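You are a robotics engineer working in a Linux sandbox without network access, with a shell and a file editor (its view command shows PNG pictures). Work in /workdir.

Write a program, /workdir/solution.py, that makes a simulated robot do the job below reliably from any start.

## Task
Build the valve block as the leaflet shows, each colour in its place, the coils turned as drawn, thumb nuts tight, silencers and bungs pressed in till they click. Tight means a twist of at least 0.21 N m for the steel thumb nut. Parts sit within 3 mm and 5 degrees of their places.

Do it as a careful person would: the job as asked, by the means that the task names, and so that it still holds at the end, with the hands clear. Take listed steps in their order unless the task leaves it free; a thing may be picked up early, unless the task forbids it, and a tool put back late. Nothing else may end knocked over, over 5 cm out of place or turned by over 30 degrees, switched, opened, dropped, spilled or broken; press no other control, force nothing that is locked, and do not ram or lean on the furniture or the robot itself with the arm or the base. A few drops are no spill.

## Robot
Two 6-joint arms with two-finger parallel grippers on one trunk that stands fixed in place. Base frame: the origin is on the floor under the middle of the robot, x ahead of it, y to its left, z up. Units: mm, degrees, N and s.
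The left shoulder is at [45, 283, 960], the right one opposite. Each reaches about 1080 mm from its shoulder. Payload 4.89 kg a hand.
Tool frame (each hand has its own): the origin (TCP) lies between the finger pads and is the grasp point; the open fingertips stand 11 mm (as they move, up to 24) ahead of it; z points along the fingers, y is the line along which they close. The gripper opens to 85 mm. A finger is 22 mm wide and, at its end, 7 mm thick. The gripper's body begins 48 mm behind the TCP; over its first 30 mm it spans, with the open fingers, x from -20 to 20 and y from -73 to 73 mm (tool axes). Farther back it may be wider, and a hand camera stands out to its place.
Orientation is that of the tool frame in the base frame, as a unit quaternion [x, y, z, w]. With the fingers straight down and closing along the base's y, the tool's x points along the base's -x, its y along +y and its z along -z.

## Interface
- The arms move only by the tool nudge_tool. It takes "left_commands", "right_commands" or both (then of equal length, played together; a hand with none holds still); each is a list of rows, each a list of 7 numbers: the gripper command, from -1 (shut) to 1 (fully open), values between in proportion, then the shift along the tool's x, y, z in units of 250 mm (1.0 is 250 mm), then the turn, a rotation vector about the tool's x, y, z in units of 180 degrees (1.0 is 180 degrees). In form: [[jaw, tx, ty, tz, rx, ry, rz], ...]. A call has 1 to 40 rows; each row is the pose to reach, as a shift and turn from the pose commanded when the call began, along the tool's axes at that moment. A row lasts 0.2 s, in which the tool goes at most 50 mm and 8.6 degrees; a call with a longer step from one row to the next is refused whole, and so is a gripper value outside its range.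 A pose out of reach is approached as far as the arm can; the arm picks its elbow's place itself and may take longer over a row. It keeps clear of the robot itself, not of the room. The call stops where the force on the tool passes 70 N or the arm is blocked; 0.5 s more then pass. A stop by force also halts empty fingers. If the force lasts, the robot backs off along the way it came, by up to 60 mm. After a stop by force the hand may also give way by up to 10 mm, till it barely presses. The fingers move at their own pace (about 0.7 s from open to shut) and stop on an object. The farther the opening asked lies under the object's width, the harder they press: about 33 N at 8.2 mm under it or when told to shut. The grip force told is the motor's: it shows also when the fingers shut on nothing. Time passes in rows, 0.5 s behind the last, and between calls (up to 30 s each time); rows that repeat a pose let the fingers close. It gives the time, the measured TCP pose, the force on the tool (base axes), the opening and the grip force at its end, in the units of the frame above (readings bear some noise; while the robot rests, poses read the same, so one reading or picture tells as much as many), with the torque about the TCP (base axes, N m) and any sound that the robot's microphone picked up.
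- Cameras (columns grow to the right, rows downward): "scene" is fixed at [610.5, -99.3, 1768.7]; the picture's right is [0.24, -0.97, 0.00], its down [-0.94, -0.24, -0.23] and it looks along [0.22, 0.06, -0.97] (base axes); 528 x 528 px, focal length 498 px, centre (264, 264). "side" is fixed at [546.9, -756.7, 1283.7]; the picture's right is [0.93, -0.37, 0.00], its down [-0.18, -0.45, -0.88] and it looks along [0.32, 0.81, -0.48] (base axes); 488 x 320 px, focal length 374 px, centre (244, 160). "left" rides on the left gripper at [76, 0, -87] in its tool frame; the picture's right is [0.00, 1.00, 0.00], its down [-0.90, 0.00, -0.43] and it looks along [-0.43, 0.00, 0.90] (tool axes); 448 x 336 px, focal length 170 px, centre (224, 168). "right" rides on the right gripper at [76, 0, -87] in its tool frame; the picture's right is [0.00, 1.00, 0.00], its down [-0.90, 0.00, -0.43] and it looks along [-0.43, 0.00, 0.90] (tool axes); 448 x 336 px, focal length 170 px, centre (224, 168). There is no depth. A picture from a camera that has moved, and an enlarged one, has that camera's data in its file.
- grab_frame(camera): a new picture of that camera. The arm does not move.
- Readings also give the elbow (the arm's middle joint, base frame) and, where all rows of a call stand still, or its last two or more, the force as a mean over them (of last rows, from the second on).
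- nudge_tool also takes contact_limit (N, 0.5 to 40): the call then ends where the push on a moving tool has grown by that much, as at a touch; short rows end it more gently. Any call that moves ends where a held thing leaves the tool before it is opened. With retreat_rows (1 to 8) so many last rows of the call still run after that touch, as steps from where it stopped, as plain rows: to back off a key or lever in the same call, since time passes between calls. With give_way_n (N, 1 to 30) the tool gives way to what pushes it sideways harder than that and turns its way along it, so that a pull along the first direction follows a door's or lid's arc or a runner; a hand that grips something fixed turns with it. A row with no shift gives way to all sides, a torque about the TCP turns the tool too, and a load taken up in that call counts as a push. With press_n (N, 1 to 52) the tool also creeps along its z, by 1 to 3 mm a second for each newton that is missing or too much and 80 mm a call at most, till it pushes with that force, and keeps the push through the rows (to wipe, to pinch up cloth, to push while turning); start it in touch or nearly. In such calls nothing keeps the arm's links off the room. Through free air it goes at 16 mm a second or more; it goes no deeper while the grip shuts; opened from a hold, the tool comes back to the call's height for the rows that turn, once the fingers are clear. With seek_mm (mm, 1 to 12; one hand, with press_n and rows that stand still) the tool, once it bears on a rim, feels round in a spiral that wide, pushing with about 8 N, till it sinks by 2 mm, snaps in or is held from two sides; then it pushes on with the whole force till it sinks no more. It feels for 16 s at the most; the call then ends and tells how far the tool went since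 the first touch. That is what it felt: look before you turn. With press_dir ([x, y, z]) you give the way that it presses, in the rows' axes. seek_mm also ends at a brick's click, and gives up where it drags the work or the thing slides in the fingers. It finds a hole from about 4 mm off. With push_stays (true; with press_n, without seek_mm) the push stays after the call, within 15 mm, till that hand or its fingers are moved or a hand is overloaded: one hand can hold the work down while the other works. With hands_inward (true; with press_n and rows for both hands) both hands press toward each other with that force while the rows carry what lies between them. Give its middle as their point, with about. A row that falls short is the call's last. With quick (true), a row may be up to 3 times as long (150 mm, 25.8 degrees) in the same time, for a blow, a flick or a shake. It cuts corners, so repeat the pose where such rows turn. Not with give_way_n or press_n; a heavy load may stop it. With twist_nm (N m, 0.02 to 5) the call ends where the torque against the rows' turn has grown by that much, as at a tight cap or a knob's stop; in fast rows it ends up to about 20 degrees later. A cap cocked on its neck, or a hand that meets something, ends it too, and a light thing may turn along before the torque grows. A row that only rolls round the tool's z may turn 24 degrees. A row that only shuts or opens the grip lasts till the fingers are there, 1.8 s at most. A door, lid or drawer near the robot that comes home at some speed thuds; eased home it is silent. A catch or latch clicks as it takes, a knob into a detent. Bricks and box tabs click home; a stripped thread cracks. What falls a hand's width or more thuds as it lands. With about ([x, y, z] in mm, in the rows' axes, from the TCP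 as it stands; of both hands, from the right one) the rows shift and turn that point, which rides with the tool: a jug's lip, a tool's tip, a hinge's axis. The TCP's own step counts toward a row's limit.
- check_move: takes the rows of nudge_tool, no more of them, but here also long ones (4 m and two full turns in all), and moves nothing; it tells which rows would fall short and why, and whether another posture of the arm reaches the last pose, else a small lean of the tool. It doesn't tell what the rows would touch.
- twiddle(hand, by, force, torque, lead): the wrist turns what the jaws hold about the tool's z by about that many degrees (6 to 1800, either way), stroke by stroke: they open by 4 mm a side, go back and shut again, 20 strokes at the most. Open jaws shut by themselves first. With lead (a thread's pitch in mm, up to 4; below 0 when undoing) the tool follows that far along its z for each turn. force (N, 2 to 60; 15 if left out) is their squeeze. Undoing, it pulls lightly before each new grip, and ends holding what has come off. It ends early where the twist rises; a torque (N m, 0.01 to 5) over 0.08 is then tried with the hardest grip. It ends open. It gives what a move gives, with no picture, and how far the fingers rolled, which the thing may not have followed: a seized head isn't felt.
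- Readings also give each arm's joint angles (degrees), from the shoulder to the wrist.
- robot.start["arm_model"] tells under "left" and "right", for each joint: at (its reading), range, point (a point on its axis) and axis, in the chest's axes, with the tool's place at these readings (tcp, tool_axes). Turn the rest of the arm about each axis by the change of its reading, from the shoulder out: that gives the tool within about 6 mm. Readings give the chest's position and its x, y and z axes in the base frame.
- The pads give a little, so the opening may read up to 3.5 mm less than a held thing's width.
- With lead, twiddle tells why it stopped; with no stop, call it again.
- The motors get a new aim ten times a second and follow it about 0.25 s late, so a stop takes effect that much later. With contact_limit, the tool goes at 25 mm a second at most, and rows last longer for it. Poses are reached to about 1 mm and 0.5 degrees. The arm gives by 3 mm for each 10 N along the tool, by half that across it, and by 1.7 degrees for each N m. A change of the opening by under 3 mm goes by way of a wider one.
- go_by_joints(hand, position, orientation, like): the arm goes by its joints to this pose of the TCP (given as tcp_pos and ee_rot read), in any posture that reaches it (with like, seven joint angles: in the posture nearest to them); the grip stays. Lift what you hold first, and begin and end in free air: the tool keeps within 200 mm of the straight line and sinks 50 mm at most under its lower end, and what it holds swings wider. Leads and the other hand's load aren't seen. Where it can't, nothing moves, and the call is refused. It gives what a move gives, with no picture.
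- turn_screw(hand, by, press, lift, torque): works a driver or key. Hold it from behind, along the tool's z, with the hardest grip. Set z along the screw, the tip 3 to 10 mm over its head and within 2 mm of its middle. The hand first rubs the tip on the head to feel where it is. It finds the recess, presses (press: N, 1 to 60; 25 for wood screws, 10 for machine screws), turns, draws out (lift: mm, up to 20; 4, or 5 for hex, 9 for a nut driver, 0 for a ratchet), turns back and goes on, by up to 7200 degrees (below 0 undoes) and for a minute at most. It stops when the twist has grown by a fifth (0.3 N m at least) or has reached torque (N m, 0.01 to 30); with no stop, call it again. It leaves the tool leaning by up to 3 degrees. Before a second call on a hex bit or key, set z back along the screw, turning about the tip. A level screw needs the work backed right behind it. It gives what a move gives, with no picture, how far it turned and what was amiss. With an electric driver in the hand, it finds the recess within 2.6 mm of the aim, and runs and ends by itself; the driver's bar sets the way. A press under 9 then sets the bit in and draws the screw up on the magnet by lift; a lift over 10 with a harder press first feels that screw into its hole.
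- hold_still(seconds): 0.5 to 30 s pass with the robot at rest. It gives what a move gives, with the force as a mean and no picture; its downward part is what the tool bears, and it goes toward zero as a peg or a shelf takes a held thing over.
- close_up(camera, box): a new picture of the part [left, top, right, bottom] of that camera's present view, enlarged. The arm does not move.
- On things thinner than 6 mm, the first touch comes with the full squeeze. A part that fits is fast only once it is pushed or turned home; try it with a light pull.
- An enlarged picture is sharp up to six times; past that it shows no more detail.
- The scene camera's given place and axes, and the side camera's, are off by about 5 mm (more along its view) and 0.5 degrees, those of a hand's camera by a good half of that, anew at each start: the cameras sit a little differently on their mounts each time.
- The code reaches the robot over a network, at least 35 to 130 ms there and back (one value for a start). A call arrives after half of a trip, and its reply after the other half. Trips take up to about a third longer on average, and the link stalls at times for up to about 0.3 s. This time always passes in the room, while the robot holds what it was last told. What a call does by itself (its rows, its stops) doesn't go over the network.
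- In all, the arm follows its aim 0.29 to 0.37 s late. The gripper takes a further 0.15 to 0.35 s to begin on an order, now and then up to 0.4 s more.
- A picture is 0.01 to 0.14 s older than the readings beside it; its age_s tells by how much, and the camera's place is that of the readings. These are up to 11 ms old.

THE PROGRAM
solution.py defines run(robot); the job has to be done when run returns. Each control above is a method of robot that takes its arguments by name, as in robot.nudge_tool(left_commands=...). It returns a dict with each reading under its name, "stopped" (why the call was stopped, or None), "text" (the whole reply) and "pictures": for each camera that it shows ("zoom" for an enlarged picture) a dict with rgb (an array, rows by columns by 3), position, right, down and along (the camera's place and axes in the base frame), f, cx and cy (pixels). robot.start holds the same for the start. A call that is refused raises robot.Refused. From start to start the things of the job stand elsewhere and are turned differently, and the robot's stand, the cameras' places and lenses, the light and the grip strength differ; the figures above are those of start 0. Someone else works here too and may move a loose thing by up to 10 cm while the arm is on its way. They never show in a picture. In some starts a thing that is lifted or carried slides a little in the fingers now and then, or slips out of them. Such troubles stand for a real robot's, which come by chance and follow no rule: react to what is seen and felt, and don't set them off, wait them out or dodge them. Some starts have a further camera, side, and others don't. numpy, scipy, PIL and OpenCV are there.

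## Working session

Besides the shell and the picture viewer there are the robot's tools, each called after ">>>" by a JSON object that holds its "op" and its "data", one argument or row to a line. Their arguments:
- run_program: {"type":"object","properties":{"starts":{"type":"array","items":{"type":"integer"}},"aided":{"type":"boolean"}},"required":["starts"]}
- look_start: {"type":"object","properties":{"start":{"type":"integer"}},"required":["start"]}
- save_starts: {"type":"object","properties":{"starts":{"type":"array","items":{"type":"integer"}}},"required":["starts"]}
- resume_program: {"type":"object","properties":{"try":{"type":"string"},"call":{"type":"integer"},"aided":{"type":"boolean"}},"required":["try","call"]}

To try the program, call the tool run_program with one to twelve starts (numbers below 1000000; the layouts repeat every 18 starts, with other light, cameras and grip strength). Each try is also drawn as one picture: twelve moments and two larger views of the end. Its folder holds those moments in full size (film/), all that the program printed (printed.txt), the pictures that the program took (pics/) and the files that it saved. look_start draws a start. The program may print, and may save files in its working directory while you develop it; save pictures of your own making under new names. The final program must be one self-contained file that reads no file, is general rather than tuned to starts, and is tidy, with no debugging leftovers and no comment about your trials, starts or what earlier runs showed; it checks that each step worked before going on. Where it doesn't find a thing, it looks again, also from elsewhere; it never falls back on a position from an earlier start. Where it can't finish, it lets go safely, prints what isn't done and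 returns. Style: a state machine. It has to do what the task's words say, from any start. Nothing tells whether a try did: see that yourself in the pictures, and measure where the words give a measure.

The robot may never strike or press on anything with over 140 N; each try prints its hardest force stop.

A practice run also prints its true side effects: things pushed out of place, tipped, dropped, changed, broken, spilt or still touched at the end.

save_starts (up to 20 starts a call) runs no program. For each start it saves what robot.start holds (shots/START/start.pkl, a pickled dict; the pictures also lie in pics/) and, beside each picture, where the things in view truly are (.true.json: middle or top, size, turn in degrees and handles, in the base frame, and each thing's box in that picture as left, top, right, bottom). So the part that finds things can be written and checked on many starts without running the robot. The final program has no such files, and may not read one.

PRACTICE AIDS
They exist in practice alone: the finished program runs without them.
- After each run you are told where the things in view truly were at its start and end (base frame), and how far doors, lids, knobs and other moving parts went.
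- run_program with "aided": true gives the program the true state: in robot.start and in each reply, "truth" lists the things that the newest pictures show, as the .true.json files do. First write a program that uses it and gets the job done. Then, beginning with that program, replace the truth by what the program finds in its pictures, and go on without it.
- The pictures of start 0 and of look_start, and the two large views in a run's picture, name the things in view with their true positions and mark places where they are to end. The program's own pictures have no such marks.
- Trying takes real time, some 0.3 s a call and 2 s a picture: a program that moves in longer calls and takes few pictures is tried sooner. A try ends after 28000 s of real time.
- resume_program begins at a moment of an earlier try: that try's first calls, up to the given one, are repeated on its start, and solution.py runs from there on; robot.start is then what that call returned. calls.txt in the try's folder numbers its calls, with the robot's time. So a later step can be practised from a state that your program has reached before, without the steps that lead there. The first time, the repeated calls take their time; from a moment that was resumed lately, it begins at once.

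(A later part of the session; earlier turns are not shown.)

```bash
cd /workdir; cat src/g_job.py
```

```text
# ----------------------------------------------------------------------------
# The job, as a state machine
# ----------------------------------------------------------------------------

TOUCH_N = 4.5
TIGHTENING_NM = 1.5 * TIGHT_NM
SETBACKS_PER_PART = 7


class State(Enum):
    FIND_BLOCK = auto()
    CALIBRATE = auto()
    MAP_BENCH = auto()
    SURVEY = auto()
    SEARCH = auto()
    CHOOSE = auto()
    APPROACH = auto()
    GRASP = auto()
    CARRY = auto()
    PUT_DOWN = auto()
    INSERT = auto()
    PRESS_HOME = auto()
    TIGHTEN = auto()
    CHECK_SEAT = auto()
    RECOVER = auto()
    WITHDRAW = auto()
    DONE = auto()


class Job:
    """Each state is the method of the same name, which returns the next state or raises a Setback."""

    def __init__(self, robot):
        self.robot = robot
        self.arms = [Arm(robot, 'left'), Arm(robot, 'right')]
        self.cameras = [Camera(robot, name) for name in ('scene', 'side') if name in robot.start['pictures']]
        self.cell = None
        self.transfer = Transfer()
        self.held = None          # the pose of the part in the hand, in the tool frame
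        self.setbacks = self.approaches = 0

    def run(self):
        state = State.FIND_BLOCK
        while state is not State.DONE:
            state = self.advance(state)
        undone = BUILD_ORDER[len(self.cell.fitted) if self.cell else 0:]
        print('Not fitted: ' + ', '.join(kind.name for kind, _ in undone) if undone else 'The valve block is built.')

    def advance(self, state):
        try:
            return getattr(self, state.name.lower())()
        except (Setback, self.robot.Refused) as setback:
            print(f'{state.name}: {setback}')
            self.setbacks += 1
            if state is State.WITHDRAW:
                return State.DONE
            return State.RECOVER if self.setbacks < SETBACKS_PER_PART else State.WITHDRAW

    # -- What the states share ------------------------------------------------

    @property
    def arm(self):
        return self.transfer.arm

    @property
    def part(self):
        return self.transfer.part

    @property
    def due(self):
        """The kind of part that comes next, and its seat."""
        kind, seat = BUILD_ORDER[len(self.cell.fitted)]
        return kind, self.cell.block @ seat

    @property
    def goal(self):
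        """Where the part is to go, as the arm that holds it has measured the block."""
        return self.arm.block @ inverse(self.cell.block) @ self.transfer.goal

    @property
    def height(self):
        """Of the held part over its goal."""
        return (self.arm.pose @ self.held)[2, 3] - self.goal[2, 3]

    def body(self, arm):
        """Points on all that rides with the tool."""
        load = [apply(self.held, self.part.kind.corners)] if arm is self.arm and self.held is not None else []
        return np.vstack([hand_skin(round(min(arm.width, FULL_OPENING))), *load])

    def travel(self, arm, goal):
        """Takes the tool to the travel height over this pose."""
        planner, body = Planner(self.cell, self.arms), self.body(arm)
        rise = planner.raised(arm.aim, body)[2, 3] - arm.aim[2, 3]
        if rise > 1:
            arm.lift(rise)
        arm.renew_aim()
        above = arm.within_reach(planner.raised(goal, body))
        arm.follow(planner.route(arm, arm.aim, above, body) + [above] * 2)

    def park(self, but=None):
        for arm in self.arms:
            if arm is not but and not arm.at_home:
                self.travel(arm, arm.home)

    def look_from(self, arm, tool, point, span):
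        self.park(but=arm)
        self.travel(arm, tool)
        return arm.camera.close_up(point, span)

    def look_at(self, point, span, but=None):
        """A hand camera's picture of this point from a side where nothing hides it; None if there is none."""
        planner, options = Planner(self.cell, self.arms), []
        round_it = level_grid(point, 14, 14).reshape(-1, 3)
        for arm in self.arms:
            for cost, tool in planner.views(arm, point, 280):
                eye = (tool @ HandCamera.MOUNT)[:3, 3]
                hidden = np.mean(cover(self.cell.things(but), eye, round_it - eye) < 1)
                options.append((cost + 8 * hidden + arm.at_home + angle_between(arm.aim, tool) / 90, arm, tool))
        if not options:
            return None
        _, arm, tool = min(options, key=lambda option: option[0])
        return self.look_from(arm, tool, point, span)

    def let_go(self):
        self.arm.grip(max(self.arm.width, self.transfer.grasp.width) + FINGER_PLAY)
        self.part.pose, self.part.measured, self.held = self.goal, False, None
        self.cell.loose.append(self.part)

    def check_grip(self):
        if self.arm.width < self.part.kind.least_width:
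            raise Setback(f'the {self.part.kind.name} is not in the fingers')

    def measure_held(self):
        self.check_grip()
        kind, tool = self.part.kind, self.arm.pose
        picture = self.arm.camera.close_up(apply(tool @ self.held, kind.centre), 1.6 * kind.radius + 30)
        pose = locate_in_hand(picture, kind, tool, self.held)
        if pose is None:
            raise Setback(f'the {kind.name} is not made out in the fingers')
        self.held = inverse(tool) @ pose

    def hover(self, gap):
        """Brings the held part to this height straight over its goal."""
        tool = shift(z=gap) @ self.goal @ inverse(self.held)
        if angle_between(self.arm.aim, tool) > 4:
            planner = Planner(self.cell, self.arms)
            if self.arm.strain(tool) == np.inf or planner.clearance(self.arm, tool, hand_skin(round(self.arm.width))) < 2:
                raise Setback(f'the {self.part.kind.name} has turned too far in the fingers')
            self.travel(self.arm, tool)
        self.arm.land(self.arm.within_reach(tool))

    # -- Looking round --------------------------------------------------------

    def find_block(self):
        for arm in self.arms:
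            arm.follow(steps_between(arm.aim, arm.home, ROW_MM) + [arm.home] * 2)
        for camera in self.cameras + [arm.camera for arm in self.arms]:
            block = locate_block(camera, np.array([700, 0, BENCH_HEIGHT]), 800)
            if block is not None:
                self.cell = Cell(block)
                self.cell.leaflet = find_leaflet(camera.overview(), block)
                return State.CALIBRATE
        raise Setback('the block is not in view')

    def calibrate(self):
        """Each hand looks at the block from several sides, to learn its place and how the camera sits."""
        centre = apply(self.cell.block, BLOCK[0].centre)
        for arm in self.arms:
            views, chosen = list(Planner(self.cell, self.arms).views(arm, centre, 240 + 20 * self.setbacks)), []
            while views and len(chosen) < 4:
                chosen.append(min(views, key=lambda view: view[0] - min((angle_between(view[1], tool) for tool in chosen), default=0) / 25)[1])
            chosen.sort(key=lambda tool: arm.posture(tool)[5])
            arm.opening = FULL_OPENING
            pictures = [self.look_from(arm, tool, centre, 310) for tool in chosen]
            arm.camera.correction, arm.block = fit_hand_camera(pictures, self.cell.block)
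            arm.camera.tint = np.median([colour_cast(picture.rgb) for picture in pictures], axis=0)
            self.cell.block = arm.block
        return State.MAP_BENCH

    def map_bench(self):
        self.park()
        cell = self.cell
        for camera in self.cameras:
            camera.align_to(cell.block)
        camera = self.cameras[0]
        picture = camera.overview()
        cell.leaflet = find_leaflet(picture, cell.block)
        cell.rack = locate_rack(camera, picture, cell.block, cell.things())
        cell.find_bar(picture, cell.block[:3, 3], 600)
        cell.map_bench(picture)
        return State.SURVEY

    def survey(self):
        """Looks for the parts with the fixed cameras."""
        self.park()
        cell, reach = self.cell, 180
        for camera in self.cameras:
            for point in cell.lookouts(reach):
                if any(map(cell.lacks, KINDS)):
                    cell.observe(camera.close_up(point, 2 * reach + 70), point, reach)
        return State.CHOOSE

    def search(self):
        """Looks over the bench with the hand cameras for the part that is due."""
        reach = 170
        for point in self.cell.lookouts(reach):
            picture = self.look_at(point, 3 * reach)
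            if picture:
                self.cell.observe(picture, point, reach)
            if self.cell.at_hand(self.due[0]):
                return State.CHOOSE
        self.setbacks += 2
        raise Setback(f'no {self.due[0].name} is to be seen')

    # -- Fetching a part ------------------------------------------------------

    def choose(self):
        if len(self.cell.fitted) == len(BUILD_ORDER):
            return State.WITHDRAW
        kind, seat = self.due
        if not self.cell.at_hand(kind):
            return State.SEARCH
        self.transfer = choose_transfer(self.cell, self.arms, kind, seat)
        return State.APPROACH

    def approach(self):
        """Goes over the part, looks where it is now, and plans again for that."""
        self.approaches += 1
        if self.approaches > 4 * SETBACKS_PER_PART:
            return State.WITHDRAW
        arm, part, cell = self.arm, self.part, self.cell
        tool = self.transfer.source @ self.transfer.tool
        if not is_above(arm.aim, tool):
            self.park(but=arm)
            self.travel(arm, tool)
        arm.renew_aim()
        arm.opening = self.transfer.grasp.width + FINGER_PLAY
        lowest = apply(tool, self.transfer.grasp.skin)[:, 2].min() - cell.level
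        arm.land(arm.within_reach(shift(z=max(50, 80 - lowest)) @ tool))
        picture = arm.camera.close_up(part.centre, 2 * part.kind.radius + 110)
        if not part.measured and not picture.shows(part.kind.shape[0], part.pose, cell.things(but=part)):
            picture = self.look_at(part.centre, 2 * part.kind.radius + 110, but=part) or picture
        part.measured = True
        cell.observe(picture, part.centre, 90)
        if not part.seen:
            if cell.lacks(part.kind):
                cell.observe(arm.camera.close_up(part.centre, 380), part.centre, 150)
            return State.SURVEY if cell.lacks(part.kind) else State.CHOOSE
        transfer = Planner(cell, self.arms, part).next_transfer(self.transfer.seat)
        if not transfer.arm:
            return State.CHOOSE
        self.transfer = transfer
        return State.GRASP if is_above(transfer.arm.aim, transfer.source @ transfer.tool) else State.APPROACH

    def grasp(self):
        arm, part, grasp = self.arm, self.part, self.transfer.grasp
        tool = self.transfer.source @ self.transfer.tool
        arm.opening = grasp.width + FINGER_PLAY
        arm.land(arm.within_reach(shift(z=arm.aim[2, 3] - tool[2, 3] - 5) @ tool))
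        if arm.feel(tool, TOUCH_N) > 2:
            raise Setback(f'the hand touched something on its way down to the {part.kind.name}')
        arm.grip(0)
        self.check_grip()
        if grasp.exact and not -4.5 < arm.width - grasp.width < 3:
            raise Setback(f'what the fingers hold is {arm.width:.0f} mm wide, not {grasp.width}')
        self.cell.loose.remove(part)
        self.held = inverse(shift(z=arm.pose[2, 3] - tool[2, 3]) @ tool) @ self.transfer.source
        return State.CARRY

    def carry(self):
        self.travel(self.arm, self.goal @ inverse(self.held))
        self.check_grip()
        return State.INSERT if self.transfer.seats else State.PUT_DOWN

    def put_down(self):
        self.hover(25)
        self.arm.feel(shift(z=-30) @ self.arm.aim, TOUCH_N)
        self.let_go()
        self.arm.lift(50)
        return State.CHOOSE

    # -- Fitting it -----------------------------------------------------------

    def insert(self):
        """Lines the part up by the hand's camera and lowers it onto its mate."""
        arm, kind = self.arm, self.part.kind
        self.measure_held()
        for seek in (0, 0, 3):
            for _ in range(3):
                self.hover(kind.entry + 6)
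                self.measure_held()
                if misfit(kind, arm.pose @ self.held, self.goal) < 0.7:
                    break
            arm.feel(shift(z=-self.height - 2) @ arm.aim, TOUCH_N)
            if self.height > kind.entry - 3:
                arm.press(8, seek_mm=seek) if seek else arm.press(4)
            self.check_grip()
            if self.height <= kind.entry - 3:
                return State.TIGHTEN if kind is NUT else State.PRESS_HOME
            arm.lift(8)
            self.measure_held()
        raise Setback(f'the {kind.name} does not go on')

    def press_home(self):
        arm, kind = self.arm, self.part.kind
        clicked = arm.heard_click()
        for force in (kind.push, 1.5 * kind.push):
            clicked |= arm.press(force)
            if clicked if kind.clicks else self.height < 1.5:
                self.let_go()
                return State.CHECK_SEAT
        raise Setback(f'the {kind.name} does not go home')

    def tighten(self):
        arm, run_down = self.arm, self.height / THREAD_PITCH * 360
        arm.press(NUT.push)
        turned = 0.0
        for _ in range(6):
            degrees, tight = arm.screw(1800, TIGHTENING_NM)
            turned += degrees
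            upright = shift(*self.goal[:2, 3], arm.pose[2, 3]) @ turn(z=yaw_of(arm.pose @ FINGERS_DOWN)) @ FINGERS_DOWN
            arm.follow([upright] * 2)
            if tight:
                break
        self.part.pose, self.held = self.goal, None
        self.cell.loose.append(self.part)
        if not tight or turned < run_down / 2:
            raise Setback('the thumb nut does not come tight')
        return State.CHECK_SEAT

    def check_seat(self):
        arm, part, cell = self.arm, self.part, self.cell
        arm.lift(45)
        arm.follow([arm.aim])
        picture = arm.camera.close_up(part.centre, 2 * part.kind.radius + 30)
        pose, share = refine(picture, part.kind.shape, part.pose, level_spread(part.kind, part.pose), (3, 2, 1.2, 1), cell.things(but=part))
        if share < 0.4 or misfit(part.kind, pose, part.pose) > 3:
            raise Setback(f'the {part.kind.name} is not seen in its seat')
        cell.loose.remove(part)
        cell.fitted.append(part)
        self.transfer = Transfer()
        self.setbacks = self.approaches = 0
        print(f'Fitted: {part.kind.name}')
        return State.CHOOSE

    # -- When it went wrong, and at the end -----------------------------------

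    def recover(self):
        if self.cell is None or self.cell.surface is None:
            return State.FIND_BLOCK
        arm, part = self.arm, self.part
        if self.held is not None:
            arm.wait()
            if arm.width >= part.kind.least_width:
                self.transfer.goal, self.transfer.seats = self.transfer.source, False
                return State.CARRY
            part.pose = lying(part.kind, UPRIGHT, 0, arm.pose[:3, 3], self.cell.level)
            self.cell.loose.append(part)
            self.held = None
        if part in self.cell.loose:
            part.seen = False
            arm.grip(max(arm.width, self.transfer.grasp.width + FINGER_PLAY))
        return State.SURVEY

    def withdraw(self):
        if self.held is not None and self.recover() is State.CARRY:
            with suppress(Setback, self.robot.Refused):
                self.carry()
                self.put_down()
        if self.held is not None:
            self.arm.feel(shift(z=-TRAVEL_HEIGHT) @ self.arm.aim, TOUCH_N)
            self.let_go()
        if self.cell:
            self.park()
        return State.DONE


def run(robot):
    Job(robot).run()
```

```bash
cd /workdir; cat src/z_debug.py tools/build.py tools/common.py; cat exp/stop5.py; ls runs tools exp
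```

```text
# ======================= development only =======================
import pickle, time, traceback, sys, io, base64, zlib
np.set_printoptions(suppress=True, linewidth=200, precision=1)
_D = dict(n=0, calls=0, t=0, t0=time.time(), job=None, pics=[], truth=None)
_SHAPES = {'BLOCK': BLOCK, 'RACK': RACK, 'CRADLE': CRADLE, 'LEAFLET': LEAFLET, **{'s' + k.name: k.shape for k in KINDS}, **{'k' + k.name: k for k in KINDS}}


class _P(pickle.Pickler):
    def persistent_id(self, o):
        if isinstance(o, _Spy): return 'robot'
        if isinstance(o, type) and o.__module__ == __name__: return 'c' + o.__name__
        for n, v in _SHAPES.items():
            if o is v: return n


def _plain(o):
    """object graph -> plain data"""
    memo = {}
    def f(o):
        if isinstance(o, _Spy): return ('@robot',)
        for n, v in _SHAPES.items():
            if o is v: return ('@shape', n)
        if isinstance(o, list): return [f(x) for x in o]
        if isinstance(o, tuple): return ('@tuple', [f(x) for x in o])
        if isinstance(o, (Job, Arm, Camera, Cell, Part, Transfer, Grasp, Solid)):
            if id(o) in memo: return ('@ref', memo[id(o)])
            memo[id(o)] = n = len(memo)
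            d = {k: v for k, v in vars(o).items() if k not in ('skin',)}
            if 'frame' in d and isinstance(d['frame'], dict): d['frame'] = dict(d['frame'], rgb=np.zeros_like(d['frame']['rgb']))
            if d.get('room') is not None: d['room'] = d['room'].clip(0, 255).astype(np.uint8)
            return ('@obj', n, type(o).__name__, {k: f(v) for k, v in d.items()})
        return o
    return zlib.compress(pickle.dumps(f(o)))


def _restore(blob, robot):
    memo = {}
    def f(o):
        if isinstance(o, list): return [f(x) for x in o]
        if isinstance(o, tuple):
            if o[0] == '@robot': return robot
            if o[0] == '@shape': return _SHAPES[o[1]]
            if o[0] == '@tuple': return tuple(f(x) for x in o[1])
            if o[0] == '@ref': return memo[o[1]]
            c = globals()[o[2]]; x = memo[o[1]] = c.__new__(c)
            x.__dict__.update({k: f(v) for k, v in o[3].items()}); return x
        return o
    return f(pickle.loads(zlib.decompress(blob)))


def _log(*a):
    with open('log.txt', 'a') as f: print(*a, file=f)


def _six(p): return np.r_[p[:3, 3], rotation_vector(p)]


class _Spy:
    def __init__(s, r): s.r = r; s.start = r.start; s.Refused = r.Refused
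    def __getattr__(s, name):
        def call(**k):
            try: r = getattr(s.r, name)(**k)
            finally: _D['calls'] += 1
            _D['t'] = r.get('t', _D['t'])
            if name in ('close_up', 'grab_frame'):
                p = dict(next(iter(r['pictures'].values()))); n = _D['calls']; j = _D['job']
                arm = j and next((a for a in j.arms if a.name == k['camera']), None)
                p.update(cam=k['camera'], truth=r.get('truth'), n=n, state=_D.get('state'), job=_plain(j) if j else None)
                with open('pics.pkl', 'ab') as f: pickle.dump(p, f)
                _log('   #%d pic %s' % (n, k['camera']))
                if r.get('truth') and j and j.transfer.part and arm:
                    nm = j.part.kind.name.split()
                    ts = [t for t in r['truth'] if nm[0] in t['name'] and nm[-1] in t['name']]
                    if ts:
                        t = min(ts, key=lambda t: np.linalg.norm(t['centre'] - arm.pose[:3, 3])); _log('      truth', t['centre'], t['yaw'], t['tilt'], t['foot_top_z'])
            else:
                h = k.get('hand') or ('left' if 'left_commands' in k else 'right')
                extra = [l[:150] for l in r['text'].split('\n') if not l.startswith(('left_', 'right_', 'chest', 't:', 'left joints', 'right joints'))]
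                opts = {a: b for a, b in k.items() if a in ('contact_limit', 'press_n', 'seek_mm', 'by', 'torque')}
                _log('   #%d %s %s %s t%.0f' % (_D['calls'], name[:5], h[0], len(k.get(h + '_commands', '')), r['t']), r[h + '_tcp_pos'], 'F', r[h + '_force'], 'w', r[h + '_grip_width'], opts or '', extra or '')
            return r
        return call


def _wrap(name, show):
    f = globals()[name]
    def g(*a, **k):
        r = f(*a, **k)
        try: show(r, *a, **k)
        except Exception: _log(traceback.format_exc())
        return r
    globals()[name] = g


_wrap('identify', lambda r, p, k, g, o: r.score > 0.9 and _log('      see', k.name, r.pose[:3, 3], '%.1f tilt %.0f  %.2f %.2f' % (yaw_of(r.pose), tilt_of(r.pose), r.colours, r.edges), r.sure))
_wrap('fit_hand_camera', lambda r, p, b: _log('      cam', _six(r[0]).round(2).tolist(), 'block', _six(r[1]).round(2).tolist()))
_wrap('locate_in_hand', lambda r, p, k, tool, held: r is not None and _log('      held', _six(inverse(tool @ held) @ r), 'share %.2f' % EdgeMatch(p, k.shape, r, .7).share(r), 'off goal', _six(inverse(_D['job'].goal) @ r)))
_wrap('refine', lambda r, p, sh, pose, *a, **k: _D.get('state') == 'CHECK_SEAT' and _log('      seat', _six(inverse(pose) @ r[0]), '%.2f' % r[1]))
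_print = print


def print(*a, **k):
    if 'file' in k: return _print(*a, **k)
    _log('>>>', *a)
    if not str(a[0]).startswith('Fitted'): _print('[#%d]' % _D['calls'], *(str(x)[:160] for x in a))


def run(robot):
    spy = _Spy(robot)
    try:
        if _RESUME:
            job = _restore(base64.b64decode(_RESUME[1]), spy); state = State[_RESUME[0]]; _D['calls'] = _RESUME[2]
        else:
            job = Job(spy); state = State.FIND_BLOCK
        _D['job'] = job
        while state is not State.DONE:
            t = job.transfer; _D['state'] = state.name
            _log('== %s #%d t%.0f real %.0f' % (state.name, _D['calls'], _D['t'], time.time() - _D['t0']),
                 *(['%s %s w%d tilt %.0f/%.0f cost %.1f' % (t.part.kind.name, t.arm.name, t.grasp.width, 180 - tilt_of(t.source @ t.tool), 180 - tilt_of(t.goal @ t.tool), t.cost), t.source[:3, 3], t.goal[:3, 3], t.tool[:3, 3]] if t.arm and state.name in ('APPROACH', 'GRASP') else []))
            with open('states.pkl', 'ab') as f: pickle.dump((state.name, _D['calls'], _plain(job)), f)
            state = _hook(job, state) or job.advance(state)
        print('fitted', len(job.cell.fitted), 't', _D['t'], 'real', round(time.time() - _D['t0']))
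    except Exception:
        _print(traceback.format_exc())


_RESUME = None
def _hook(job, state): return None
"""build.py final | dev [hookfile] | resume RUN CALL [hookfile]"""
import sys,glob,pickle,base64
s=''.join(open(f).read() for f in sorted(glob.glob('/workdir/src/[a-g]_*.py')))
a=sys.argv[1:]
if a[0]!='final': s+=open('/workdir/src/z_debug.py').read()
if a[0]=='resume':
    f=open(glob.glob(f'/workdir/runs/{a[1]}*/states.pkl')[0],'rb'); hit=None
    try:
        while 1:
            r=pickle.load(f)
            if r[1]==int(a[2]) and not hit: hit=r
    except EOFError: pass
    print(hit[:2]); s+='_RESUME = (%r, %r, %d)\n'%(hit[0],base64.b64encode(hit[2]),hit[1]); a=a[2:]
if a[1:]: s+=open(a[1]).read()
open('/workdir/solution.py','w').write(s); compile(s,'s','exec'); print(len(s.splitlines()),'lines')
import pickle,glob,time,sys,json,os
for f in sorted(glob.glob('/workdir/src/[a-g]_*.py')): exec(compile(open(f).read(),f,'exec'))
np.set_printoptions(suppress=True,linewidth=200,precision=2)
NAMES={'red air valve':VALVES['red'],'blue air valve':VALVES['blue'],'green air valve':VALVES['green'],'solenoid coil':COIL,'yellow clamp bar':BAR,'steel thumb nut':NUT,'bronze silencer':SILENCER,'orange port bung':BUNG}
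BYNAME={k.name:k for k in KINDS}
def truepose(t):
    k=NAMES[t['name']]; mid=(k.corners.min(0)+k.corners.max(0))/2
    return shift(*t['centre'][:2],t['foot_top_z'][0])@turn(z=t['yaw'])@shift(-mid[0],-mid[1],0)
def trueblock(s):
    s%=18
    x,y,a=(840,-50,-90) if s in(1,2,3) else (840,-100,-90) if s in(8,15) else (806,-184,-45) if s in(10,12,14) else (735,-254,-45) if s==17 else (750,190,0) if s==7 else (840,0,-90)
    return shift(x,y,740)@turn(z=a)
def draw(im,pic,shape,pose,col=(255,0,255)):
    eye=apply(inverse(pose),pic.eye)
    p=np.concatenate([s.outline(eye,2/pic.scale(pose[:3,3]))[0] for s in shape])
    if len(p):
      for u in pic.project(apply(pose,p[cast(shape,eye,p-eye)[0]>.997])): cv2.circle(im,tuple(np.round(u).clip(-9,9999).astype(int)),0,col,-1)
    return im
def crop(pic,im,P,mm=45,px=110):
    c=pic.project(P); s=pic.scale(P)*mm*2/px
    M=np.array([[s,0,c[0]-s*px/2],[0,s,c[1]-s*px/2]])
    return cv2.warpAffine(im,M,(px,px),flags=cv2.INTER_LINEAR|cv2.WARP_INVERSE_MAP)
def sheet(ims,n,out='/tmp/a.png'):
    ims=list(ims)
    while len(ims)%n: ims.append(ims[0]*0)
    cv2.imwrite(out,np.vstack([np.hstack(ims[i:i+n]) for i in range(0,len(ims),n)])[:,:,::-1])
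def label(im,t,y=10):
    cv2.putText(im,t,(1,y),cv2.FONT_HERSHEY_SIMPLEX,.36,(0,0,0),2); cv2.putText(im,t,(1,y),cv2.FONT_HERSHEY_SIMPLEX,.36,(255,255,0),1); return im
class Still:
    def __init__(s,n): s.start=pickle.load(open(f'/workdir/shots/{n}/start.pkl','rb'))
    def hold_still(s,**k): return s.start
    def grab_frame(s,**k): return s.start
def _hook(job, state):
    if job.cell and len(job.cell.fitted) >= 2 or job.setbacks >= 2: return State.DONE
exp:
e1.py
e2.py
e3.py
e4.py
lib.py
stop5.py

runs:
002_start0
003_start7
004_start0
005_start0
006_start0
007_start0
008_start0
009_start19
009_start21
009_start24
009_start25
009_start28
009_start35
010_start0
010_start12
010_start14
010_start7

tools:
build.py
common.py
measure.py
mont.py
t1.py
t2.py
t3.py
```

```bash
cd /workdir; ls runs/010_start7; sed -n '/== APPROACH/,$p' runs/010_start7/log.txt | cut -c1-200 | head -150; head -20 runs/010_start7/calls.txt
```

```text
calls.txt
film
film.png
log.txt
pics
pics.pkl
printed.txt
solution.py
states.pkl
== APPROACH #43 t68 real 101 red valve left w28 tilt 0/0 cost 6.6 [669.  336.1 740.4] [541.  143.8 740.4] [-0.  -7.  28.8]
   #44 nudge l 15 t88 [669.3, 342.6, 878.1] F [0.8, 0.8, -0.2] w 85.0  
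   #45 nudge l 4 t90 [669.4, 342.7, 844.4] F [0.0, -0.6, 0.1] w 37.7  
   #46 pic left
      truth [669.0, 342.0, 774.0] 178.0 0 [740.0, 808.0]
      see red valve [668.5 335.2 740.4] 178.0 tilt 0  0.84 0.90 True
      see coil [744.6 365.2 740.5] -160.6 tilt 0  0.75 0.95 True
== GRASP #46 t90 real 112 red valve left w28 tilt 0/0 cost 4.5 [668.5 335.2 740.4] [541.  143.8 740.4] [-0.  -7.  28.8]
   #47 nudge l 3 t94 [668.2, 342.8, 839.1] F [-0.4, -0.7, 0.0] w 37.7  
   #48 nudge l 19 t99 [668.9, 342.6, 769.5] F [-0.1, -0.5, -0.9] w 37.7 {'contact_limit': 4.5} 
   #49 nudge l 1 t100 [668.8, 342.6, 769.4] F [-0.4, -0.1, 0.0] w 28.2  
== CARRY #49 t100 real 120
   #50 nudge l 8 t103 [668.9, 342.4, 895.5] F [-0.1, -0.3, -1.5] w 28.2  
   #51 nudge l 20 t108 [556.6, 161.2, 896.1] F [-0.1, -0.5, -0.6] w 28.2  
   #52 nudge l 5 t109 [535.3, 138.0, 896.3] F [0.5, 0.7, -0.8] w 28.2  
== PUT_DOWN #52 t109 real 132
   #53 nudge l 6 t111 [534.8, 137.9, 793.6] F [-0.1, -0.7, -0.7] w 28.2  
   #54 nudge l 9 t114 [535.1, 138.2, 769.3] F [0.0, -0.6, 0.9] w 28.2 {'contact_limit': 4.5} ["stopped in row 9 (left hand): the force on the tool changed by as much as was asked; the commanded pose n
   #55 nudge l 1 t115 [535.1, 138.2, 769.3] F [-1.0, 0.2, 0.3] w 37.4  
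   #56 nudge l 6 t117 [534.9, 138.5, 819.1] F [0.0, -0.2, -0.5] w 37.4  
== CHOOSE #56 t117 real 140
== APPROACH #56 t117 real 141 red valve left w50 tilt 0/0 cost 1.5 [540.9 142.  740. ] [680.9 190.4 770.4] [-0.  -7.  25.9]
   #57 nudge l 6 t120 [535.7, 139.3, 890.5] F [0.0, 0.5, -0.6] w 37.4  
   #58 go_by l 0 t122 [534.7, 138.4, 890.7] F [-0.2, 0.1, -0.5] w 37.4  
   #59 nudge l 15 t125 [535.0, 138.2, 890.4] F [0.4, -0.2, -0.6] w 37.4  
   #60 nudge l 4 t127 [534.8, 138.6, 841.8] F [0.7, 0.1, 0.6] w 59.2  
   #61 pic left
      truth [536.0, 138.0, 774.0] -60.0 0 [740.0, 808.0]
      see red valve [541.2 141.8 740. ] -59.4 tilt 0  0.92 0.93 True
== GRASP #61 t127 real 149 red valve left w50 tilt 0/0 cost 0.0 [541.2 141.8 740. ] [680.9 190.4 770.4] [-0.  -7.  25.9]
   #62 nudge l 3 t128 [534.9, 138.6, 835.9] F [0.9, 0.1, 0.0] w 59.2  
   #63 nudge l 19 t133 [535.3, 138.2, 766.2] F [-0.3, -0.9, -0.3] w 59.2 {'contact_limit': 4.5} 
   #64 nudge l 1 t135 [535.2, 138.2, 766.2] F [0.1, -0.4, 0.0] w 50.2  
== CARRY #64 t135 real 156
   #65 nudge l 8 t138 [534.8, 138.4, 893.7] F [-0.1, -0.3, -1.6] w 50.2  
   #66 nudge l 10 t140 [680.5, 181.9, 894.2] F [0.2, 0.3, -1.9] w 50.2  
== INSERT #66 t140 real 167
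   #67 pic left
      truth [681.0, 182.0, 902.0] 0.0 0 [868.0, 936.0]
      held [ 0.5  0.2 -0.  -0.   0.  -0.3] share 0.91 off goal [ 0.6 -0.5 98.  -0.1 -0.3 -0.5]
   #68 nudge l 6 t142 [680.6, 181.9, 809.9] F [-0.2, 0.3, -1.3] w 50.2  
   #69 pic left
      truth [681.0, 182.0, 818.0] 0.0 0 [784.0, 852.0]
      held [-0.3 -0.3  0.   0.  -0.   0.3] share 0.68 off goal [ 0.2 -0.7 13.7 -0.1 -0.1  0.3]
   #70 nudge l 3 t144 [680.6, 182.7, 810.1] F [-0.6, 0.1, -0.6] w 50.2  
   #71 pic left
      truth [681.0, 183.0, 818.0] 0.0 0 [784.0, 852.0]
      held [ 0.2  0.2  0.   0.  -0.   0.3] share 0.77 off goal [ 0.4  0.3 13.9 -0.1 -0.1  0.6]
   #72 nudge l 3 t146 [680.5, 182.1, 810.1] F [1.1, -0.8, -0.7] w 50.2  
   #73 pic left
      truth [681.0, 182.0, 818.0] 0.0 0 [784.0, 852.0]
      held [-0.3 -0.4 -0.  -0.   0.  -0.2] share 0.72 off goal [ 0.  -0.7 13.9 -0.1 -0.1 -0. ]
   #74 nudge l 6 t148 [680.5, 182.6, 796.2] F [2.2, -1.1, 2.5] w 50.2 {'contact_limit': 4.5} 
== PRESS_HOME #74 t148 real 184
   #75 nudge l 6 t150 [680.5, 182.6, 796.2] F [-2.9, 1.3, 13.1] w 50.2 {'press_n': 16} 
   #76 nudge l 5 t152 [680.4, 182.8, 796.2] F [3.3, -0.7, 0.2] w 50.2 {'press_n': 1.5} 
   #77 nudge l 1 t153 [680.0, 182.8, 795.2] F [0.1, 0.0, 0.2] w 59.5  
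== CHECK_SEAT #77 t153 real 194
   #78 nudge l 4 t155 [679.9, 182.7, 841.4] F [0.0, -0.5, -0.9] w 59.5  
   #79 nudge l 1 t156 [680.0, 182.6, 841.2] F [0.4, -0.5, -0.5] w 59.5  
   #80 pic left
      truth [681.0, 183.0, 804.0] 0.0 0 [770.0, 838.0]
      seat [ 0.2  0.4  0.   0.   0.  -0.4] 0.83
>>> Fitted: red valve
== CHOOSE #80 t156 real 197
== APPROACH #80 t156 real 199 blue valve right w50 tilt 8/8 cost 2.4 [789.6   1.2 740.4] [726.9 190.3 770.4] [-0.9 -7.  25.8]
   #81 nudge l 4 t159 [680.1, 181.9, 886.4] F [-0.1, -0.4, 0.4] w 59.5  
   #82 go_by l 0 t160 [680.6, 182.3, 886.2] F [0.6, 0.0, -1.6] w 59.5  
   #83 nudge l 16 t164 [329.4, 329.4, 1059.4] F [0.2, 0.2, 0.1] w 59.5  
   #84 nudge r 20 t170 [776.7, -20.6, 885.4] F [-0.2, -0.5, 0.0] w 85.1  
   #85 nudge r 3 t172 [793.4, 8.7, 876.8] F [0.5, 0.0, 0.2] w 85.1  
   #86 nudge r 4 t174 [793.6, 8.9, 840.0] F [-0.1, 0.6, -0.7] w 59.3  
   #87 pic right
      truth [794.0, 7.0, 774.0] 143.0 0 [740.0, 808.0]
      see blue valve [788.9   1.6 740.4] 143.4 tilt 0  0.96 0.93 True
== GRASP #87 t174 real 212 blue valve right w50 tilt 8/8 cost 0.7 [788.9   1.6 740.4] [726.9 190.3 770.4] [-0.9 -7.  25.8]
   #88 nudge r 3 t175 [791.8, 8.5, 835.1] F [-0.2, 0.4, 0.4] w 59.3  
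   #89 nudge r 19 t180 [792.3, 8.4, 763.4] F [-0.6, -1.1, 0.3] w 59.3 {'contact_limit': 4.5} 
   #90 nudge r 1 t182 [792.3, 8.4, 763.6] F [0.3, -0.6, -0.1] w 50.0  
== CARRY #90 t182 real 219
   #91 nudge r 7 t184 [792.9, 7.9, 887.8] F [0.2, -0.4, -2.4] w 50.0  
   #92 nudge r 20 t189 [746.4, 139.6, 890.4] F [-0.6, 0.1, -1.1] w 50.0  
   #93 nudge r 9 t192 [723.6, 184.7, 887.6] F [-0.2, 0.3, -2.0] w 50.0  
== INSERT #93 t192 real 235
   #94 pic right
      truth [721.0, 185.0, 898.0] 0.0 0 [864.0, 932.0]
      held [-2.8  0.9  0.1 -0.   0.7  0.2] share 0.97 off goal [-5.3  2.2 94.1 -0.1  0.7  0.3]
   #95 nudge r 6 t194 [725.8, 184.4, 804.6] F [0.1, 0.2, -1.2] w 50.0  
   #96 pic right
      truth [723.0, 184.0, 815.0] 0.0 1 [781.0, 849.0]
      held [-0.4 -0.  -0.   0.  -0.  -0. ] share 0.88 off goal [-3.3  2.  11.1  0.1  0.1  0.3]
   #97 nudge r 3 t196 [726.8, 184.0, 805.3] F [0.1, -0.1, -1.2] w 50.0  
   #98 pic right
      truth [724.0, 184.0, 816.0] 0.0 1 [781.0, 850.0]
      held [-0.1  0.1 -0.  -0.   0.   0. ] share 0.90 off goal [-2.4  1.7 11.8  0.1  0.1  0.4]
   #99 nudge r 3 t197 [726.9, 184.0, 805.6] F [0.5, -0.2, -0.6] w 50.0  
   #100 pic right
      truth [725.0, 184.0, 816.0] 0.0 1 [782.0, 850.0]
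      held [ 0. -0.  0.  0. -0. -0.] share 0.88 off goal [-2.3  1.7 12.1  0.1  0.1  0.3]
   #101 nudge r 5 t198 [727.5, 183.6, 801.7] F [1.7, 0.1, -0.6] w 50.0 {'contact_limit': 4.5} ["stopped in row 4 (right hand): the force on the tool changed by as much as was asked; the commanded pose
   #102 nudge r 6 t200 [727.3, 183.7, 801.7] F [3.1, -1.5, 3.5] w 50.0 {'press_n': 4} 
   #103 nudge r 3 t202 [726.5, 183.9, 807.5] F [-0.5, 0.3, -1.5] w 50.0  
   #104 pic right
      truth [724.0, 184.0, 818.0] 0.0 1 [784.0, 852.0]
      held [-0.2 -0.2 -0.  -0.  -0.   0.1] share 0.91 off goal [-2.8  1.4 14.  -0.   0.   0.4]
   #105 nudge r 3 t203 [726.7, 184.9, 805.6] F [-0.5, 0.3, -0.9] w 50.0  
   #106 pic right
      truth [724.0, 185.0, 816.0] 0.0 1 [782.0, 850.0]
      held [ 0.3 -0.   0.   0.   0.  -0.5] share 0.93 off goal [-2.3  2.4 12.1 -0.   0.  -0.1]
   #107 nudge r 3 t205 [726.6, 183.8, 805.7] F [-0.2, -1.0, -0.7] w 50.0  
   #108 pic right
      truth [724.0, 184.0, 816.0] 0.0 1 [782.0, 850.0]
      held [-0.2  0.3  0.  -0.  -0.   0.2] share 0.92 off goal [-2.6  1.6 12.2 -0.   0.   0.6]
   #109 nudge r 3 t206 [726.8, 184.8, 805.9] F [-0.4, -0.2, -2.4] w 50.0  
   #110 pic right
      truth [724.0, 185.0, 816.0] 0.0 1 [782.0, 851.0]
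      held [ 0.3 -0.4 -0.  -0.   0.  -0.4] share 0.85 off goal [-2.1  2.3 12.4 -0.  -0.1 -0.3]
   #111 nudge r 5 t208 [727.1, 184.4, 802.7] F [-1.2, 0.6, 0.4] w 50.0 {'contact_limit': 4.5} ["stopped in row 3 (right hand): the force on the tool changed by as much as was asked; the commanded pose
   #112 nudge r 6 t210 [727.1, 184.4, 802.6] F [-0.1, -0.3, 3.3] w 50.0 {'press_n': 4} 
   #113 nudge r 3 t211 [726.7, 184.2, 808.5] F [0.3, 0.2, -1.1] w 50.0  
   #114 pic right
      truth [724.0, 184.0, 819.0] 0.0 1 [785.0, 853.0]
      held [ 0.4  0.1 -0.   0.  -0.   0.4] share 0.93 off goal [-1.7  1.7 15.  -0.1 -0.1  0.1]
   #115 nudge r 3 t212 [727.0, 184.2, 805.0] F [0.2, -0.2, -2.3] w 50.0  
   #116 pic right
      truth [725.0, 184.0, 815.0] 0.0 1 [781.0, 850.0]
      held [-0.2  0.   0.   0.  -0.   0. ] share 0.91 off goal [-1.6  1.8 11.5 -0.  -0.1  0.2]
   #117 nudge r 3 t214 [727.0, 184.2, 805.8] F [-0.5, 0.6, -1.8] w 50.0  
   #118 pic right
      truth [725.0, 184.0, 816.0] 0.0 1 [782.0, 850.0]
      held [-0.2  0.2  0.  -0.   0.  -0.5] share 0.87 off goal [-1.8  2.  12.3 -0.  -0.1 -0.3]
   #119 nudge r 3 t215 [727.1, 184.2, 805.5] F [-0.3, 0.4, -1.3] w 50.0  
   #120 pic right
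      truth [725.0, 184.0, 816.0] 0.0 1 [781.0, 850.0]
      held [-0.1  0.1  0.   0.  -0.   0.5] share 0.88 off goal [-1.9  2.1 12.  -0.  -0.1  0.6]
   #121 nudge r 5 t217 [727.4, 183.7, 802.1] F [1.1, -1.1, -0.5] w 50.0 {'contact_limit': 4.5} ["stopped in row 4 (right hand): the force on the tool changed by as much as was asked; the commanded pos
   #122 nudge r 6 t221 [729.0, 182.7, 793.9] F [1.4, 0.6, 1.2] w 50.0 {'press_n': 8, 'seek_mm': 3} ['the right tool went since the first touch: [0.7, -0.7, -7.3]', 'stopped in row 6 (right hand): it s
   #123 nudge r 5 t223 [729.0, 182.7, 793.9] F [-1.2, 0.4, -0.1] w 50.0 {'press_n': 1.5} 
== PRESS_HOME #123 t223 real 297
   #124 nudge r 6 t225 [729.1, 182.8, 793.8] F [-2.8, -3.2, 13.0] w 50.0 {'press_n': 16} 
   #125 nudge r 5 t226 [729.2, 183.0, 793.8] F [-0.2, -0.5, 0.1] w 50.0 {'press_n': 1.5} 
   #126 nudge r 1 t228 [729.2, 183.0, 793.8] F [-0.7, 0.2, 0.2] w 58.5  
== CHECK_SEAT #126 t228 real 306
   #127 nudge r 5 t230 [728.9, 182.8, 837.9] F [0.1, 0.6, 0.1] w 58.5  
   #128 nudge r 1 t230 [728.8, 182.8, 837.9] F [-1.0, -0.4, -0.1] w 58.5  
   #129 pic right
      truth [727.0, 183.0, 804.0] 0.0 0 [770.0, 838.0]
      seat [-0.1  0.4  0.   0.   0.   0.4] 0.97
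>>> Fitted: blue valve
== CHOOSE #129 t230 real 309
1 1.1 s hold_still
2 1.2 s grab_frame
3 2.3 s hold_still
4 2.4 s grab_frame
5 2.5 s grab_frame
6 2.7 s grab_frame
7 5.1 s nudge_tool
8 8.0 s nudge_tool
9 8.1 s grab_frame
10 11.4 s close_up
11 11.6 s grab_frame
12 14.1 s go_by_joints
13 18.8 s nudge_tool
14 20.3 s nudge_tool
15 20.4 s close_up
16 23.8 s nudge_tool
17 23.9 s close_up
18 27.5 s nudge_tool
19 27.6 s close_up
20 31.5 s nudge_tool
```

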